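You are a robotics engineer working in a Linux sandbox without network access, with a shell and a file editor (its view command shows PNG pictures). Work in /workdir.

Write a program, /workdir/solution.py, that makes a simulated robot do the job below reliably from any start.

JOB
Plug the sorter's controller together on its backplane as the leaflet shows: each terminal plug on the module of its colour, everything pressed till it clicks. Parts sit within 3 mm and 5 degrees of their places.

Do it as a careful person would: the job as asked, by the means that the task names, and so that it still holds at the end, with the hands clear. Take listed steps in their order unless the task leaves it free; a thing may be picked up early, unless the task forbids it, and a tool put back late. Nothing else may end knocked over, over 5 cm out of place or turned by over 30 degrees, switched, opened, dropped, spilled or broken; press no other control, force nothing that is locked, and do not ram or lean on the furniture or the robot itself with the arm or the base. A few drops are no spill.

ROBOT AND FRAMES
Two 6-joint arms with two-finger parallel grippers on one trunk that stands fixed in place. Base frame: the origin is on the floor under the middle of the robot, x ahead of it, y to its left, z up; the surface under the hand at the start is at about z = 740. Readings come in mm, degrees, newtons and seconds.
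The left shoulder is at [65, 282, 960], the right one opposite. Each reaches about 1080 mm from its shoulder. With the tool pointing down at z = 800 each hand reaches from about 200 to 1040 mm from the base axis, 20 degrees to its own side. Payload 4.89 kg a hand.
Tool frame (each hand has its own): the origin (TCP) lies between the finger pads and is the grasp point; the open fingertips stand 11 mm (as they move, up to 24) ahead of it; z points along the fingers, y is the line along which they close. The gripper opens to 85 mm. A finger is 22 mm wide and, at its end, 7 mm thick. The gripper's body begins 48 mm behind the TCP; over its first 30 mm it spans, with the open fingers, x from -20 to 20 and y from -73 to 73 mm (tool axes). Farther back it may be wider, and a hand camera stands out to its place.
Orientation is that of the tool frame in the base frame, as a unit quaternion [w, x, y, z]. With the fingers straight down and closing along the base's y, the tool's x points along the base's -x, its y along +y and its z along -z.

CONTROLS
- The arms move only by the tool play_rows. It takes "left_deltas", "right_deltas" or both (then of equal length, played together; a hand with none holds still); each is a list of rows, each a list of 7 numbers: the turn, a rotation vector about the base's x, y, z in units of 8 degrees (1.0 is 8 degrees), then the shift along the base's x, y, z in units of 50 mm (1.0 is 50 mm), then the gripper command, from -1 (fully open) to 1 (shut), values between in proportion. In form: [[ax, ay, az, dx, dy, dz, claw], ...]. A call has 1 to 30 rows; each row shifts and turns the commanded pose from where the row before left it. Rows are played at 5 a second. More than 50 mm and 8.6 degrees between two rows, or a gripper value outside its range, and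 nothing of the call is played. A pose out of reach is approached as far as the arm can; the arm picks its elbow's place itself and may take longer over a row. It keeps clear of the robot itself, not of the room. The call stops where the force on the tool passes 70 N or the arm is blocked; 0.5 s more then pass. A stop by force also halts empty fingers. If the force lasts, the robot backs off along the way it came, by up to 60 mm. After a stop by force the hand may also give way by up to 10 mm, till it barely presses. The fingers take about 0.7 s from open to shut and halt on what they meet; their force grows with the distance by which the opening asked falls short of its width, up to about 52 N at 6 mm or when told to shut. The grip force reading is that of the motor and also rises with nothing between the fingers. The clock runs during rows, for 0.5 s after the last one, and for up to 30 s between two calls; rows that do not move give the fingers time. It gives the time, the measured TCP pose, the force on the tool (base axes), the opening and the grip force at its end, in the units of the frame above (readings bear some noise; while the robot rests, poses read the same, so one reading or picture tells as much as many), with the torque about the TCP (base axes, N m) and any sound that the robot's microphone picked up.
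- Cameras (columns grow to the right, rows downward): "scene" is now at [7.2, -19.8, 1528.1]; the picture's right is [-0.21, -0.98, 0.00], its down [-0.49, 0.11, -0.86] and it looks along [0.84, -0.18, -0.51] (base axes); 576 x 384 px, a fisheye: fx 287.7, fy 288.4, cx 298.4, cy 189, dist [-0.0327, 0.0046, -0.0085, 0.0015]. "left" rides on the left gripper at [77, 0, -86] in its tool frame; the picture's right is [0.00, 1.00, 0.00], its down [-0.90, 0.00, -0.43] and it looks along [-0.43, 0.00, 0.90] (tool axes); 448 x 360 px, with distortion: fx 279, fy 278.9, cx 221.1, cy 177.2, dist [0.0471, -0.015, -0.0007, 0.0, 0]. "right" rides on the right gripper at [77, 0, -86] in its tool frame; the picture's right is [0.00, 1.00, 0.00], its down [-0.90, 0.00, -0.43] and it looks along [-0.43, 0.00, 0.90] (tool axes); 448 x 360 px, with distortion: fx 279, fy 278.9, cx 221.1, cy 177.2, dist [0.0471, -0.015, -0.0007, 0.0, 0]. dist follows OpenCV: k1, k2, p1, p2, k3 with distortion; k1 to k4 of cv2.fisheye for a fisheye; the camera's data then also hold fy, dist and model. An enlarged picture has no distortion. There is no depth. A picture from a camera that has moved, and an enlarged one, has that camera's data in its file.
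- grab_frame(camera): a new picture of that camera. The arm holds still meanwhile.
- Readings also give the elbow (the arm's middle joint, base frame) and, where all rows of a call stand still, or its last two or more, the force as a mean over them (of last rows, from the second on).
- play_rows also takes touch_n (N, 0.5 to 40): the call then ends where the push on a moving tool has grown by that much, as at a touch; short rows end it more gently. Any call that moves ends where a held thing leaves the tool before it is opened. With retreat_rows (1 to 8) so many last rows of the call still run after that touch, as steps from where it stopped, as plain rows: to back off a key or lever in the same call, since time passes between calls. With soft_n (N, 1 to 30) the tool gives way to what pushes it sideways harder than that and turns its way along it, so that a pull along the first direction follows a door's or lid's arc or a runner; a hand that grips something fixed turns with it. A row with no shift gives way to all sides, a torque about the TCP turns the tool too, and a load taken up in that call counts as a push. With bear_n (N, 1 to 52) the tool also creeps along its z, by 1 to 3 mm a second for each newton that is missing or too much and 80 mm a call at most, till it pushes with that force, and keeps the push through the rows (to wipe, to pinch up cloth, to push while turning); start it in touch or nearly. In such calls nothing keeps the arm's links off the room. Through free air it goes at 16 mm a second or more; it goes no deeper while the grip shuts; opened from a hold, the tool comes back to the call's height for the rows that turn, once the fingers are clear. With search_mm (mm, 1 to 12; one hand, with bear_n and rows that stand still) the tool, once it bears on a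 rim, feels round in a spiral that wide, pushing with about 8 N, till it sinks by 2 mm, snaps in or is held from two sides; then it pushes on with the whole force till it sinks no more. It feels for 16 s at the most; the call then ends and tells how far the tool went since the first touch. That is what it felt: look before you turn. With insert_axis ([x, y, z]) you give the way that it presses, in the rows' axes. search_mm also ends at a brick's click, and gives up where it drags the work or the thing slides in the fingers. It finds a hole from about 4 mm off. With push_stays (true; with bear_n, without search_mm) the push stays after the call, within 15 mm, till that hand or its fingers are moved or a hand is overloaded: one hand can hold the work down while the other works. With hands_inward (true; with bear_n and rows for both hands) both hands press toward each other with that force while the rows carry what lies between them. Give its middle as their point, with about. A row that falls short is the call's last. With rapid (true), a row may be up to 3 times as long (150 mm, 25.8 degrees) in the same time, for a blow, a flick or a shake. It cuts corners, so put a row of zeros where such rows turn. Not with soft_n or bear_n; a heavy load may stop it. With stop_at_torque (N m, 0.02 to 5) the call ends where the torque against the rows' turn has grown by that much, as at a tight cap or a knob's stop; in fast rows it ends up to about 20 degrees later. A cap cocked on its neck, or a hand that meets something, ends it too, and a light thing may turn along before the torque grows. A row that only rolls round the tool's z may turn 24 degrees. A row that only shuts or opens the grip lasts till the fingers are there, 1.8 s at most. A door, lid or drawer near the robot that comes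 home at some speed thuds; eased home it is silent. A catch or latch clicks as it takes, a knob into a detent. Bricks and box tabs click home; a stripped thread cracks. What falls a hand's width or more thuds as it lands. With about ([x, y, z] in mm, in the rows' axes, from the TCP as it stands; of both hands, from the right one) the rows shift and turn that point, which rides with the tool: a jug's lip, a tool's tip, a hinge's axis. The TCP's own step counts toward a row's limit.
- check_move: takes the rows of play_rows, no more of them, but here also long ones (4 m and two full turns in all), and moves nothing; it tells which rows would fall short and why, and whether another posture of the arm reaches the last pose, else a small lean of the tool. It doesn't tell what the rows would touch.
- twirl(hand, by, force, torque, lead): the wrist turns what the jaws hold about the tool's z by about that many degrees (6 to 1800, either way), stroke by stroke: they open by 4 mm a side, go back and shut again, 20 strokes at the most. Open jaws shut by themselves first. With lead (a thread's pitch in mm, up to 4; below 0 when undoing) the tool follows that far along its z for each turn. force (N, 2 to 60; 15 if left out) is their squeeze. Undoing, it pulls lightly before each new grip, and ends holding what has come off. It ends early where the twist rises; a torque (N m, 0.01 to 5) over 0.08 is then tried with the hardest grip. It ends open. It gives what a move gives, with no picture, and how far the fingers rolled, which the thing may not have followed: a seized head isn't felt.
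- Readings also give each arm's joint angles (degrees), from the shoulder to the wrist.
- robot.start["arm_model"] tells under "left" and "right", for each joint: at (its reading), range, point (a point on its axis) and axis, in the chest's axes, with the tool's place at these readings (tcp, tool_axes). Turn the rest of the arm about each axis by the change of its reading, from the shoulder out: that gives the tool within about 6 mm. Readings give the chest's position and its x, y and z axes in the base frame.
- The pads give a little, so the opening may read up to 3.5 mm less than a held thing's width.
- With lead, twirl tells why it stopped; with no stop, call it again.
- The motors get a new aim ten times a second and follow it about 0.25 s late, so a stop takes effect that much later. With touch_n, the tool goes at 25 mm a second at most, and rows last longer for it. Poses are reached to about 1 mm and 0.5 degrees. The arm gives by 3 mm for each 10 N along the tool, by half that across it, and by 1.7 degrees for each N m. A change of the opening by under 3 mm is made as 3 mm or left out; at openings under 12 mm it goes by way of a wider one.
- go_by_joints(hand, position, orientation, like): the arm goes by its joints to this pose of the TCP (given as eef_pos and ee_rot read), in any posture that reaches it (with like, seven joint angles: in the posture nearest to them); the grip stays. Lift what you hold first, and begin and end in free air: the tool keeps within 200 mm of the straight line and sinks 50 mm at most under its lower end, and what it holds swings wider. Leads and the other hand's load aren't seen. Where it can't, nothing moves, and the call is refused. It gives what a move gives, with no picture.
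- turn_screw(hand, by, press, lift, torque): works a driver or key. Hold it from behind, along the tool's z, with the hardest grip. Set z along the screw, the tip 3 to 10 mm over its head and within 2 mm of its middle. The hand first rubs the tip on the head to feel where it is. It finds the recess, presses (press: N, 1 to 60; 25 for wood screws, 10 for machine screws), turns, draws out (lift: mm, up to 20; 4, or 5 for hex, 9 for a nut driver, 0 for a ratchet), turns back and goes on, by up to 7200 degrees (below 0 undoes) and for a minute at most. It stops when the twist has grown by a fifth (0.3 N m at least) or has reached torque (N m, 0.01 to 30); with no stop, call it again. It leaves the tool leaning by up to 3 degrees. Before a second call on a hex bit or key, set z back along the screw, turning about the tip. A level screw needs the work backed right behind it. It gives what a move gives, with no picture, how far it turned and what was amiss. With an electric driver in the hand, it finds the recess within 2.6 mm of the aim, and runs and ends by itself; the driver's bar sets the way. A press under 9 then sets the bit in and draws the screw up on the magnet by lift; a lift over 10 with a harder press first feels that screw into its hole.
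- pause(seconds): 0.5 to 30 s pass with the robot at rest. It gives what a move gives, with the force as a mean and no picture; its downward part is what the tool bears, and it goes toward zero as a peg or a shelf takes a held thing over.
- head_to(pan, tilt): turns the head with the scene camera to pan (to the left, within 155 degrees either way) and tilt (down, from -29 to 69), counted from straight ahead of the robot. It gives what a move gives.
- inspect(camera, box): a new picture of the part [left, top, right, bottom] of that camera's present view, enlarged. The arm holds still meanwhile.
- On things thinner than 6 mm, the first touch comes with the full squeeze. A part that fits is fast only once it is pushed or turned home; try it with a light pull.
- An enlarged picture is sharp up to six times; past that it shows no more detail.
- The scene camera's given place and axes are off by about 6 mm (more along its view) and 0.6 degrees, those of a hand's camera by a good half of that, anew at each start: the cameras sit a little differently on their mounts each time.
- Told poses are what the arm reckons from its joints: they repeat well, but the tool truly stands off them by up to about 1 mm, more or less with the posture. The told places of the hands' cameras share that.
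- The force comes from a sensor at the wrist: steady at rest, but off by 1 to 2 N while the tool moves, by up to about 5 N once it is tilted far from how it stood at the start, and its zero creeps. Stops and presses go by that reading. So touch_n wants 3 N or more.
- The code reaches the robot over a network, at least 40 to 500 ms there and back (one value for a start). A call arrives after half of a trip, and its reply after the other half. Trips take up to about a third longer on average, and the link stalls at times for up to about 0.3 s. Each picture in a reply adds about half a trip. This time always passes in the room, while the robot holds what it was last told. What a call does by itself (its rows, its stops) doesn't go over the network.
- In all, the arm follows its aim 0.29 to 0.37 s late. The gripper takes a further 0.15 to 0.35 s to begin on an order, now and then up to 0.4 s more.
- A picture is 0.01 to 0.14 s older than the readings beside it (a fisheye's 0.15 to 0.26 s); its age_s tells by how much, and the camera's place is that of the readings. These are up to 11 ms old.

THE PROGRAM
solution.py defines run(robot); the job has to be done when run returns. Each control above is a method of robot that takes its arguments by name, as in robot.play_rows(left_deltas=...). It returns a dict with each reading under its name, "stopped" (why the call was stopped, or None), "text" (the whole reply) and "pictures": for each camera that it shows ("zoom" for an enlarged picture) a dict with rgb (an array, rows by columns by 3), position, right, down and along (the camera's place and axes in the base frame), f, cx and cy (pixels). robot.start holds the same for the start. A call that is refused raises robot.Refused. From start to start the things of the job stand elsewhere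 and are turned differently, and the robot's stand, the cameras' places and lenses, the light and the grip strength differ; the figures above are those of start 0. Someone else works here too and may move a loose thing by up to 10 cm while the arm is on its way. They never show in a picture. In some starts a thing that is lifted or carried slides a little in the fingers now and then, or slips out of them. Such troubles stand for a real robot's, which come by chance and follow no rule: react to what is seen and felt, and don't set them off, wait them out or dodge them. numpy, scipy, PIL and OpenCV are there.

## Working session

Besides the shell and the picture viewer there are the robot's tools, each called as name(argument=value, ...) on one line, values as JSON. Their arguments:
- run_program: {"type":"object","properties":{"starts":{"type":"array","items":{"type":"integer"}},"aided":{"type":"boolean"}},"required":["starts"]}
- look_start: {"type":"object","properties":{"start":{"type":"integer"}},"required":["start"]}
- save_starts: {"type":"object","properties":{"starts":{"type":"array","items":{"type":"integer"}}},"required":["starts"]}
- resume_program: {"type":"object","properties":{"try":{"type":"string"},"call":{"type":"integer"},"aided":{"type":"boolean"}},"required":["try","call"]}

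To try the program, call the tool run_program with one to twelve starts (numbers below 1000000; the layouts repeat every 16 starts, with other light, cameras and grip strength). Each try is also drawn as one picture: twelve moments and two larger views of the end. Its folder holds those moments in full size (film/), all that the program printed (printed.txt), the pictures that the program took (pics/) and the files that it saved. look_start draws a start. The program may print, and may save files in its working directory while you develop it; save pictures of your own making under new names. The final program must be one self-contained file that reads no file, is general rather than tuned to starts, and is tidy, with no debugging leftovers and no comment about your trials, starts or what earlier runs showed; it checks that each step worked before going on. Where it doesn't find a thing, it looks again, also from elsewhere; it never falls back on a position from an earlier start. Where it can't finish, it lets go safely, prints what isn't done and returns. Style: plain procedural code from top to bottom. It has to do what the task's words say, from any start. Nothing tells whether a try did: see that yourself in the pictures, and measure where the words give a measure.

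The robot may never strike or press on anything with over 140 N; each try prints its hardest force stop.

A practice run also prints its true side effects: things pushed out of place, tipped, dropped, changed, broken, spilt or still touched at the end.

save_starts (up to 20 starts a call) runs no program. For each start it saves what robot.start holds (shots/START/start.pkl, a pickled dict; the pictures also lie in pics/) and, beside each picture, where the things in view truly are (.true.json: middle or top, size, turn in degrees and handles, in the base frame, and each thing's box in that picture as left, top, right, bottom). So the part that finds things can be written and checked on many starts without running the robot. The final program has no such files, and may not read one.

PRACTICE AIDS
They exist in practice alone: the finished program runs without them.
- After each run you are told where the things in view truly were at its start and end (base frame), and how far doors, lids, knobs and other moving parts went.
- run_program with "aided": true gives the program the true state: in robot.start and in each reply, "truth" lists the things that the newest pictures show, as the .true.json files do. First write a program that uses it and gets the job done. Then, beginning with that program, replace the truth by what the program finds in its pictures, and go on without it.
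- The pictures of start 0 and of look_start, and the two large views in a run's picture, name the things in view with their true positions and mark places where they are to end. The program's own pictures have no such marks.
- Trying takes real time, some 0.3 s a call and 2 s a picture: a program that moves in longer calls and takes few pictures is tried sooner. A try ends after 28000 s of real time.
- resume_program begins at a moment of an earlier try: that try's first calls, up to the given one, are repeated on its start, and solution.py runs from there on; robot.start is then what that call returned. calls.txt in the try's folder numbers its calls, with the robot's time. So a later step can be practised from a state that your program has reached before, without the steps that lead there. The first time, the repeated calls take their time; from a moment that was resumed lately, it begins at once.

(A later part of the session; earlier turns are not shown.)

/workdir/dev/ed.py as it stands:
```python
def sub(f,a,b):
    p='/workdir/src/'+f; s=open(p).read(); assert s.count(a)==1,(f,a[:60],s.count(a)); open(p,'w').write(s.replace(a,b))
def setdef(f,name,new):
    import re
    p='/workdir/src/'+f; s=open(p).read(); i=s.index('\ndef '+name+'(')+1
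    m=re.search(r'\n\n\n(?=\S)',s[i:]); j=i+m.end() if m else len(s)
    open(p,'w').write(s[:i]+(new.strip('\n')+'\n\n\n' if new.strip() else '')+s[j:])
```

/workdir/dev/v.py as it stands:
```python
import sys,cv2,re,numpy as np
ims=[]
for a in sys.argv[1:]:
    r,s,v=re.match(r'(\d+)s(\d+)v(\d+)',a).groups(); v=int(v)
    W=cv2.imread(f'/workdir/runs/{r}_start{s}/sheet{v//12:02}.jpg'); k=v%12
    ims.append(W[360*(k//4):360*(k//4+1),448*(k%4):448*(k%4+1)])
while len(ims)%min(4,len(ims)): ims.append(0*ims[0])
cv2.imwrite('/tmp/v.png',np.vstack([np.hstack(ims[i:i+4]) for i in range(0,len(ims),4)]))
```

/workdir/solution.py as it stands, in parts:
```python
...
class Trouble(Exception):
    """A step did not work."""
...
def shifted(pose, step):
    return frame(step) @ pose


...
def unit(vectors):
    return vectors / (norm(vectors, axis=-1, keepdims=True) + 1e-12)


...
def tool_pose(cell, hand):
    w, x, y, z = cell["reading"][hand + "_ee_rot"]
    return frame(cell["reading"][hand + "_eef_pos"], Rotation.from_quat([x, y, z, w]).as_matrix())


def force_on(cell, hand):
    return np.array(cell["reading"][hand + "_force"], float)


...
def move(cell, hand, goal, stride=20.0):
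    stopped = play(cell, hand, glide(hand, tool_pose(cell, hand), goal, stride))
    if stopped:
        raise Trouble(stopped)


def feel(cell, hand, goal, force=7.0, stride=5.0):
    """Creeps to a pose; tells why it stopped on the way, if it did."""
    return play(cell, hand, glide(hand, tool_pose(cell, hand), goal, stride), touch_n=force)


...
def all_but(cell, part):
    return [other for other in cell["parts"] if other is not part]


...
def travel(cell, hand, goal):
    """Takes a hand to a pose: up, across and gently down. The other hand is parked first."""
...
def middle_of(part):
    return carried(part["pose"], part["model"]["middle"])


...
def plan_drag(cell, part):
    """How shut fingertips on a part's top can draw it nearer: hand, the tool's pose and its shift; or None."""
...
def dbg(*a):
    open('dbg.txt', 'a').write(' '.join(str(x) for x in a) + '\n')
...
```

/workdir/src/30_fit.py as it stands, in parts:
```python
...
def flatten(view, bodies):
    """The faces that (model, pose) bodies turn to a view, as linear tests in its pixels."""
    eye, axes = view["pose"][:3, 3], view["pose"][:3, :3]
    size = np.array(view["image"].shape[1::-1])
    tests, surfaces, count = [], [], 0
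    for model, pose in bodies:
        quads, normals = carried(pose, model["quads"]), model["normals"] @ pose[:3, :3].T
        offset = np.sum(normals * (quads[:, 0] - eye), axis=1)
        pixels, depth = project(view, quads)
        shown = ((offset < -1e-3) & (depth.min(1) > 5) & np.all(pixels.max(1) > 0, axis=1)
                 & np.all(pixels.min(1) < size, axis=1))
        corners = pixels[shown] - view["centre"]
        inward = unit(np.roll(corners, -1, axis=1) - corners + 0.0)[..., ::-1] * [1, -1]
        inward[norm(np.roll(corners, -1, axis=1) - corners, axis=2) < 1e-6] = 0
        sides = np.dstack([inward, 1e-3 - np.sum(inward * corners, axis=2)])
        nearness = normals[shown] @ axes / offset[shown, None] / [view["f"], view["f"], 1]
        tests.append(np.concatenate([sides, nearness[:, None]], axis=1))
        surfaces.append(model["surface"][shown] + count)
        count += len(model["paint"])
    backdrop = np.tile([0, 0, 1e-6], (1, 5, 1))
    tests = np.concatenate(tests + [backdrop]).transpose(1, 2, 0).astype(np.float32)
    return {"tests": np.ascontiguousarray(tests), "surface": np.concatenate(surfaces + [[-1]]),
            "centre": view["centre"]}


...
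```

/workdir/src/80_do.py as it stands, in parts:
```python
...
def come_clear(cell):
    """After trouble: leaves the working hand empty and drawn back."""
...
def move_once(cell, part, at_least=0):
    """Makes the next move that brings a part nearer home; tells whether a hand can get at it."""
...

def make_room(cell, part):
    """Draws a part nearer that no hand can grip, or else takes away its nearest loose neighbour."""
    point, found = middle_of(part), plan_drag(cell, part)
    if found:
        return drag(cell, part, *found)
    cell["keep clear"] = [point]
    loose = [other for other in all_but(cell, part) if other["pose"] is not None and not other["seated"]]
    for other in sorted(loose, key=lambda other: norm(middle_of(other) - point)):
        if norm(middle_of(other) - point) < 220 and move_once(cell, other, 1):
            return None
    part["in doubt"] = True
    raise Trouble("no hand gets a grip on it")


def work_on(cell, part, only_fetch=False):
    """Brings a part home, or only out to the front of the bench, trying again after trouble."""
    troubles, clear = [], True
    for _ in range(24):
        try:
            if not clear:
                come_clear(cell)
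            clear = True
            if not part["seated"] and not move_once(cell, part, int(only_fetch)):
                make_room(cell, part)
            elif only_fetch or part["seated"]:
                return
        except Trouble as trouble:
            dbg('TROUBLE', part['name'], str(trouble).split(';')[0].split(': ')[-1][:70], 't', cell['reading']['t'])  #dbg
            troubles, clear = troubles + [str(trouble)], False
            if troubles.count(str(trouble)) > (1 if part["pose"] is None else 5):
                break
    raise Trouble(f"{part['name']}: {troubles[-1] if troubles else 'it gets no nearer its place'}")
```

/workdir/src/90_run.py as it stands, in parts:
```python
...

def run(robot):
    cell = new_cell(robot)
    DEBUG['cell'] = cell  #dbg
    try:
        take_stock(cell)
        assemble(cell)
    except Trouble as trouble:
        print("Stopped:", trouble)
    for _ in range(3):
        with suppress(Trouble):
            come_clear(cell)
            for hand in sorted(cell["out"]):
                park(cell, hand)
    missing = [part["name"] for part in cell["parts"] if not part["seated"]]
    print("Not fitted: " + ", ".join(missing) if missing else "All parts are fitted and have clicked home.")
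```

View /tmp/v.png

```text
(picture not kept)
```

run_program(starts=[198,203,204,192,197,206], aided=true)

```text
start 198: the program ran to its end; ended at 3846 s after 1486 calls; force stops 0; side effects: none; picture: runs/016_start198/film.png
truly, at the start (base frame, mm): grey power module middle [653.0, 42.0, 765.0], turned -174.0 degrees; teal processor module middle [835.0, -514.0, 763.0], turned 110.0 degrees; blue input module middle [961.0, -265.0, 755.0], turned -162.0 degrees; red output module middle [949.0, -445.0, 755.0], turned -14.0 degrees; green analogue module middle [791.0, 202.0, 755.0], turned 102.0 degrees; yellow safety module middle [745.0, 344.0, 755.0], turned 130.0 degrees; black bus end module middle [929.0, 257.0, 750.0], turned -153.0 degrees; grey terminal plug middle [620.0, -243.0, 747.0], turned 148.0 degrees; blue terminal plug middle [747.0, -223.0, 747.0], turned 60.0 degrees; red terminal plug middle [690.0, -395.0, 747.0], turned -41.0 degrees; green terminal plug middle [838.0, -345.0, 747.0], turned -100.0 degrees; yellow terminal plug middle [846.0, -283.0, 747.0], turned 5.0 degrees; orange relay middle [961.0, 149.0, 751.0], turned -119.0 degrees; white timer relay middle [721.0, 89.0, 751.0], turned -96.0 degrees; orange relay middle [854.0, 415.0, 751.0], turned 86.0 degrees; orange relay middle [988.0, 44.0, 751.0], turned -163.0 degrees
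truly, at the end (base frame, mm): grey power module middle [892.0, 48.0, 790.0], turned -90.0 degrees; teal processor module middle [892.0, -2.0, 787.0], turned -90.0 degrees; blue input module middle [892.0, -41.0, 791.0], turned -90.0 degrees; red output module middle [892.0, -73.0, 791.0], turned -90.0 degrees; green analogue module middle [892.0, -105.0, 791.0], turned -90.0 degrees; yellow safety module middle [892.0, -136.0, 791.0], turned -90.0 degrees; black bus end module middle [892.0, -163.0, 787.0], turned -90.0 degrees; blue terminal plug middle [899.0, -41.0, 828.0], turned -90.0 degrees; red terminal plug middle [899.0, -73.0, 828.0], turned -90.0 degrees; green terminal plug middle [899.0, -105.0, 828.0], turned -90.0 degrees; yellow terminal plug middle [899.0, -136.0, 828.0], turned -90.0 degrees; orange relay middle [806.0, -128.0, 784.0], turned -90.0 degrees; white timer relay middle [806.0, -24.0, 784.0], turned -90.0 degrees; orange relay middle [806.0, 28.0, 784.0], turned -90.0 degrees; orange relay middle [806.0, -76.0, 784.0], turned -90.0 degrees
All parts are fitted and have clicked home.
13 troubles

start 203: the program ran to its end; ended at 2939 s after 1197 calls; force stops 0; side effects: none; picture: runs/016_start203/film.png
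truly, at the start (base frame, mm): grey power module middle [813.0, 191.0, 765.0], turned -2.0 degrees; teal processor module middle [992.0, -189.0, 763.0], turned -152.0 degrees; blue input module middle [752.0, -501.0, 755.0], turned 130.0 degrees; red output module middle [883.0, -435.0, 755.0], turned 141.0 degrees; green analogue module middle [877.0, 334.0, 755.0], turned -7.0 degrees; yellow safety module middle [888.0, 448.0, 755.0], turned 71.0 degrees; black bus end module middle [753.0, 379.0, 750.0], turned 97.0 degrees; grey terminal plug middle [735.0, -143.0, 747.0], turned 26.0 degrees; blue terminal plug middle [1002.0, -277.0, 747.0], turned -171.0 degrees; red terminal plug middle [801.0, -336.0, 747.0], turned -20.0 degrees; green terminal plug middle [817.0, -231.0, 747.0], turned -51.0 degrees; yellow terminal plug middle [617.0, -364.0, 747.0], turned 85.0 degrees; orange relay middle [720.0, 72.0, 751.0], turned -91.0 degrees; white timer relay middle [695.0, -45.0, 751.0], turned 167.0 degrees; orange relay middle [740.0, 292.0, 751.0], turned -69.0 degrees; orange relay middle [968.0, 446.0, 751.0], turned -136.0 degrees
truly, at the end (base frame, mm): grey power module middle [892.0, 98.0, 790.0], turned -90.0 degrees; teal processor module middle [892.0, 48.0, 787.0], turned -90.0 degrees; blue input module middle [892.0, 8.0, 791.0], turned -90.0 degrees; red output module middle [892.0, -23.0, 791.0], turned -90.0 degrees; green analogue module middle [892.0, -55.0, 791.0], turned -90.0 degrees; yellow safety module middle [892.0, -86.0, 791.0], turned -90.0 degrees; black bus end module middle [892.0, -113.0, 787.0], turned -90.0 degrees; red terminal plug middle [899.0, -23.0, 828.0], turned -90.0 degrees; green terminal plug middle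 [899.0, -54.0, 828.0], turned -90.0 degrees; yellow terminal plug middle [899.0, -86.0, 828.0], turned -90.0 degrees; orange relay middle [806.0, -26.0, 784.0], turned -90.0 degrees; white timer relay middle [806.0, 26.0, 784.0], turned -90.0 degrees; orange relay middle [806.0, -78.0, 784.0], turned -91.0 degrees; orange relay middle [806.0, 78.0, 784.0], turned -90.0 degrees
All parts are fitted and have clicked home.
7 troubles

start 204: the program ran to its end; ended at 3110 s after 1204 calls; force stops 0; side effects: none; picture: runs/016_start204/film.png
truly, at the start (base frame, mm): grey power module middle [1034.0, 321.0, 765.0], turned -138.0 degrees; teal processor module middle [848.0, -483.0, 763.0], turned -12.0 degrees; blue input module middle [873.0, -374.0, 755.0], turned 41.0 degrees; red output module middle [681.0, -310.0, 755.0], turned -69.0 degrees; green analogue module middle [876.0, 198.0, 755.0], turned 13.0 degrees; yellow safety module middle [921.0, 287.0, 755.0], turned 80.0 degrees; black bus end module middle [807.0, 336.0, 750.0], turned -145.0 degrees; grey terminal plug middle [624.0, -404.0, 747.0], turned 2.0 degrees; blue terminal plug middle [795.0, -176.0, 747.0], turned 59.0 degrees; red terminal plug middle [781.0, -519.0, 747.0], turned -167.0 degrees; green terminal plug middle [930.0, -452.0, 747.0], turned 26.0 degrees; yellow terminal plug middle [747.0, 15.0, 747.0], turned 65.0 degrees; orange relay middle [849.0, 486.0, 751.0], turned 33.0 degrees; white timer relay middle [915.0, 437.0, 751.0], turned -17.0 degrees; orange relay middle [685.0, 159.0, 751.0], turned 31.0 degrees; orange relay middle [647.0, 278.0, 751.0], turned 150.0 degrees
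truly, at the end (base frame, mm): grey power module middle [892.0, 98.0, 791.0], turned -90.0 degrees; teal processor module middle [892.0, 48.0, 787.0], turned -90.0 degrees; blue input module middle [892.0, 9.0, 791.0], turned -90.0 degrees; red output module middle [892.0, -23.0, 791.0], turned -90.0 degrees; green analogue module middle [892.0, -54.0, 791.0], turned -90.0 degrees; yellow safety module middle [892.0, -86.0, 791.0], turned -90.0 degrees; black bus end module middle [892.0, -113.0, 787.0], turned -90.0 degrees; blue terminal plug middle [899.0, 10.0, 828.0], turned -90.0 degrees; red terminal plug middle [899.0, -23.0, 828.0], turned -90.0 degrees; green terminal plug middle [899.0, -54.0, 828.0], turned -90.0 degrees; yellow terminal plug middle [899.0, -86.0, 828.0], turned -90.0 degrees; orange relay middle [806.0, 78.0, 784.0], turned -90.0 degrees; white timer relay middle [806.0, 26.0, 784.0], turned -90.0 degrees; orange relay middle [806.0, -78.0, 784.0], turned -90.0 degrees; orange relay middle [806.0, -26.0, 784.0], turned -90.0 degrees
All parts are fitted and have clicked home.
9 troubles

start 192: the program ran to its end; ended at 3252 s after 1255 calls; force stops 0; side effects: none; picture: runs/016_start192/film.png
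truly, at the start (base frame, mm): grey power module middle [962.0, 335.0, 765.0], turned 24.0 degrees; teal processor module middle [620.0, -160.0, 763.0], turned 81.0 degrees; blue input module middle [941.0, -408.0, 755.0], turned -85.0 degrees; red output module middle [618.0, -374.0, 755.0], turned -88.0 degrees; green analogue module middle [1004.0, 454.0, 755.0], turned -121.0 degrees; yellow safety module middle [848.0, 323.0, 755.0], turned -151.0 degrees; black bus end module middle [833.0, 438.0, 750.0], turned -56.0 degrees; grey terminal plug middle [1003.0, -273.0, 747.0], turned -12.0 degrees; blue terminal plug middle [614.0, -16.0, 747.0], turned 150.0 degrees; red terminal plug middle [913.0, -295.0, 747.0], turned -17.0 degrees; green terminal plug middle [793.0, -289.0, 747.0], turned -57.0 degrees; yellow terminal plug middle [684.0, -27.0, 747.0], turned 28.0 degrees; orange relay middle [774.0, 237.0, 751.0], turned 150.0 degrees; white timer relay middle [671.0, 175.0, 751.0], turned -20.0 degrees; orange relay middle [764.0, 344.0, 751.0], turned 11.0 degrees; orange relay middle [652.0, 333.0, 751.0], turned -169.0 degrees
truly, at the end (base frame, mm): grey power module middle [892.0, 148.0, 790.0], turned -90.0 degrees; teal processor module middle [892.0, 98.0, 787.0], turned -90.0 degrees; blue input module middle [892.0, 58.0, 791.0], turned -90.0 degrees; red output module middle [892.0, 27.0, 791.0], turned -90.0 degrees; green analogue module middle [892.0, -4.0, 791.0], turned -89.0 degrees; yellow safety module middle [892.0, -36.0, 791.0], turned -90.0 degrees; black bus end module middle [892.0, -63.0, 787.0], turned -90.0 degrees; green terminal plug middle [899.0, -4.0, 828.0], turned -90.0 degrees; yellow terminal plug middle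 [899.0, -35.0, 828.0], turned -90.0 degrees; orange relay middle [806.0, 128.0, 784.0], turned -90.0 degrees; white timer relay middle [806.0, 76.0, 784.0], turned -90.0 degrees; orange relay middle [806.0, -28.0, 784.0], turned -90.0 degrees; orange relay middle [806.0, 24.0, 784.0], turned -90.0 degrees
All parts are fitted and have clicked home.
8 troubles

start 197: the program ran to its end; ended at 2930 s after 1239 calls; force stops 0; side effects: none; picture: runs/016_start197/film.png
truly, at the start (base frame, mm): grey power module middle [852.0, 427.0, 765.0], turned 89.0 degrees; teal processor module middle [931.0, -222.0, 763.0], turned -53.0 degrees; blue input module middle [874.0, -103.0, 755.0], turned -67.0 degrees; red output module middle [732.0, -323.0, 755.0], turned 37.0 degrees; green analogue module middle [755.0, 581.0, 755.0], turned 143.0 degrees; yellow safety module middle [633.0, 228.0, 755.0], turned -16.0 degrees; black bus end module middle [993.0, 241.0, 750.0], turned 170.0 degrees; grey terminal plug middle [1012.0, 158.0, 747.0], turned -108.0 degrees; blue terminal plug middle [1015.0, -315.0, 747.0], turned -71.0 degrees; red terminal plug middle [686.0, -208.0, 747.0], turned 24.0 degrees; green terminal plug middle [704.0, -115.0, 747.0], turned -171.0 degrees; yellow terminal plug middle [710.0, -17.0, 747.0], turned 175.0 degrees; orange relay middle [725.0, 60.0, 751.0], turned -129.0 degrees; white timer relay middle [674.0, 381.0, 751.0], turned 101.0 degrees; orange relay middle [846.0, 332.0, 751.0], turned 0.0 degrees; orange relay middle [729.0, 227.0, 751.0], turned 120.0 degrees
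truly, at the end (base frame, mm): grey power module middle [892.0, 198.0, 790.0], turned -90.0 degrees; teal processor module middle [892.0, 148.0, 787.0], turned -90.0 degrees; blue input module middle [892.0, 108.0, 791.0], turned -90.0 degrees; red output module middle [892.0, 77.0, 791.0], turned -90.0 degrees; green analogue module middle [892.0, 45.0, 791.0], turned -90.0 degrees; yellow safety module middle [892.0, 13.0, 791.0], turned -90.0 degrees; black bus end module middle [892.0, -13.0, 787.0], turned -90.0 degrees; orange relay middle [806.0, 178.0, 784.0], turned -90.0 degrees; white timer relay middle [806.0, 126.0, 784.0], turned -90.0 degrees; orange relay middle [806.0, 74.0, 784.0], turned -90.0 degrees; orange relay middle [806.0, 22.0, 784.0], turned -90.0 degrees
All parts are fitted and have clicked home.
8 troubles

start 206: the program ran to its end; ended at 3724 s after 1331 calls; force stops 0; side effects: none; picture: runs/016_start206/film.png
truly, at the start (base frame, mm): grey power module middle [942.0, 273.0, 765.0], turned -60.0 degrees; teal processor module middle [662.0, 7.0, 763.0], turned 159.0 degrees; blue input module middle [803.0, -195.0, 755.0], turned 46.0 degrees; red output module middle [1075.0, -170.0, 755.0], turned 77.0 degrees; green analogue module middle [645.0, 281.0, 755.0], turned -12.0 degrees; yellow safety module middle [912.0, 505.0, 755.0], turned -27.0 degrees; black bus end module middle [732.0, 284.0, 769.0], turned 141.0 degrees; grey terminal plug middle [722.0, -167.0, 747.0], turned 128.0 degrees; blue terminal plug middle [993.0, -17.0, 747.0], turned -148.0 degrees; red terminal plug middle [860.0, -373.0, 747.0], turned 102.0 degrees; green terminal plug middle [937.0, -233.0, 747.0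], turned 179.0 degrees; yellow terminal plug middle [987.0, -78.0, 747.0], turned -133.0 degrees; orange relay middle [873.0, 405.0, 751.0], turned 27.0 degrees; white timer relay middle [738.0, 185.0, 751.0], turned -137.0 degrees; orange relay middle [815.0, 526.0, 751.0], turned 118.0 degrees; orange relay middle [823.0, 257.0, 751.0], turned 82.0 degrees
truly, at the end (base frame, mm): grey power module middle [892.0, 148.0, 791.0], turned -90.0 degrees; teal processor module middle [892.0, 98.0, 787.0], turned -90.0 degrees; blue input module middle [892.0, 58.0, 791.0], turned -90.0 degrees; red output module middle [892.0, 27.0, 791.0], turned -90.0 degrees; green analogue module middle [892.0, -5.0, 791.0], turned -91.0 degrees; yellow safety module middle [892.0, -36.0, 791.0], turned -90.0 degrees; black bus end module middle [892.0, -63.0, 787.0], turned -90.0 degrees; red terminal plug middle [899.0, 27.0, 828.0], turned -90.0 degrees; green terminal plug middle [899.0, -4.0, 828.0], turned -90.0 degrees; yellow terminal plug middle [899.0, -36.0, 828.0], turned -90.0 degrees; orange relay middle [806.0, 128.0, 784.0], turned -90.0 degrees; white timer relay middle [806.0, 76.0, 784.0], turned -90.0 degrees; orange relay middle [806.0, 24.0, 784.0], turned -90.0 degrees; orange relay middle [806.0, -28.0, 784.0], turned -90.0 degrees
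All parts are fitted and have clicked home.
10 troubles
```

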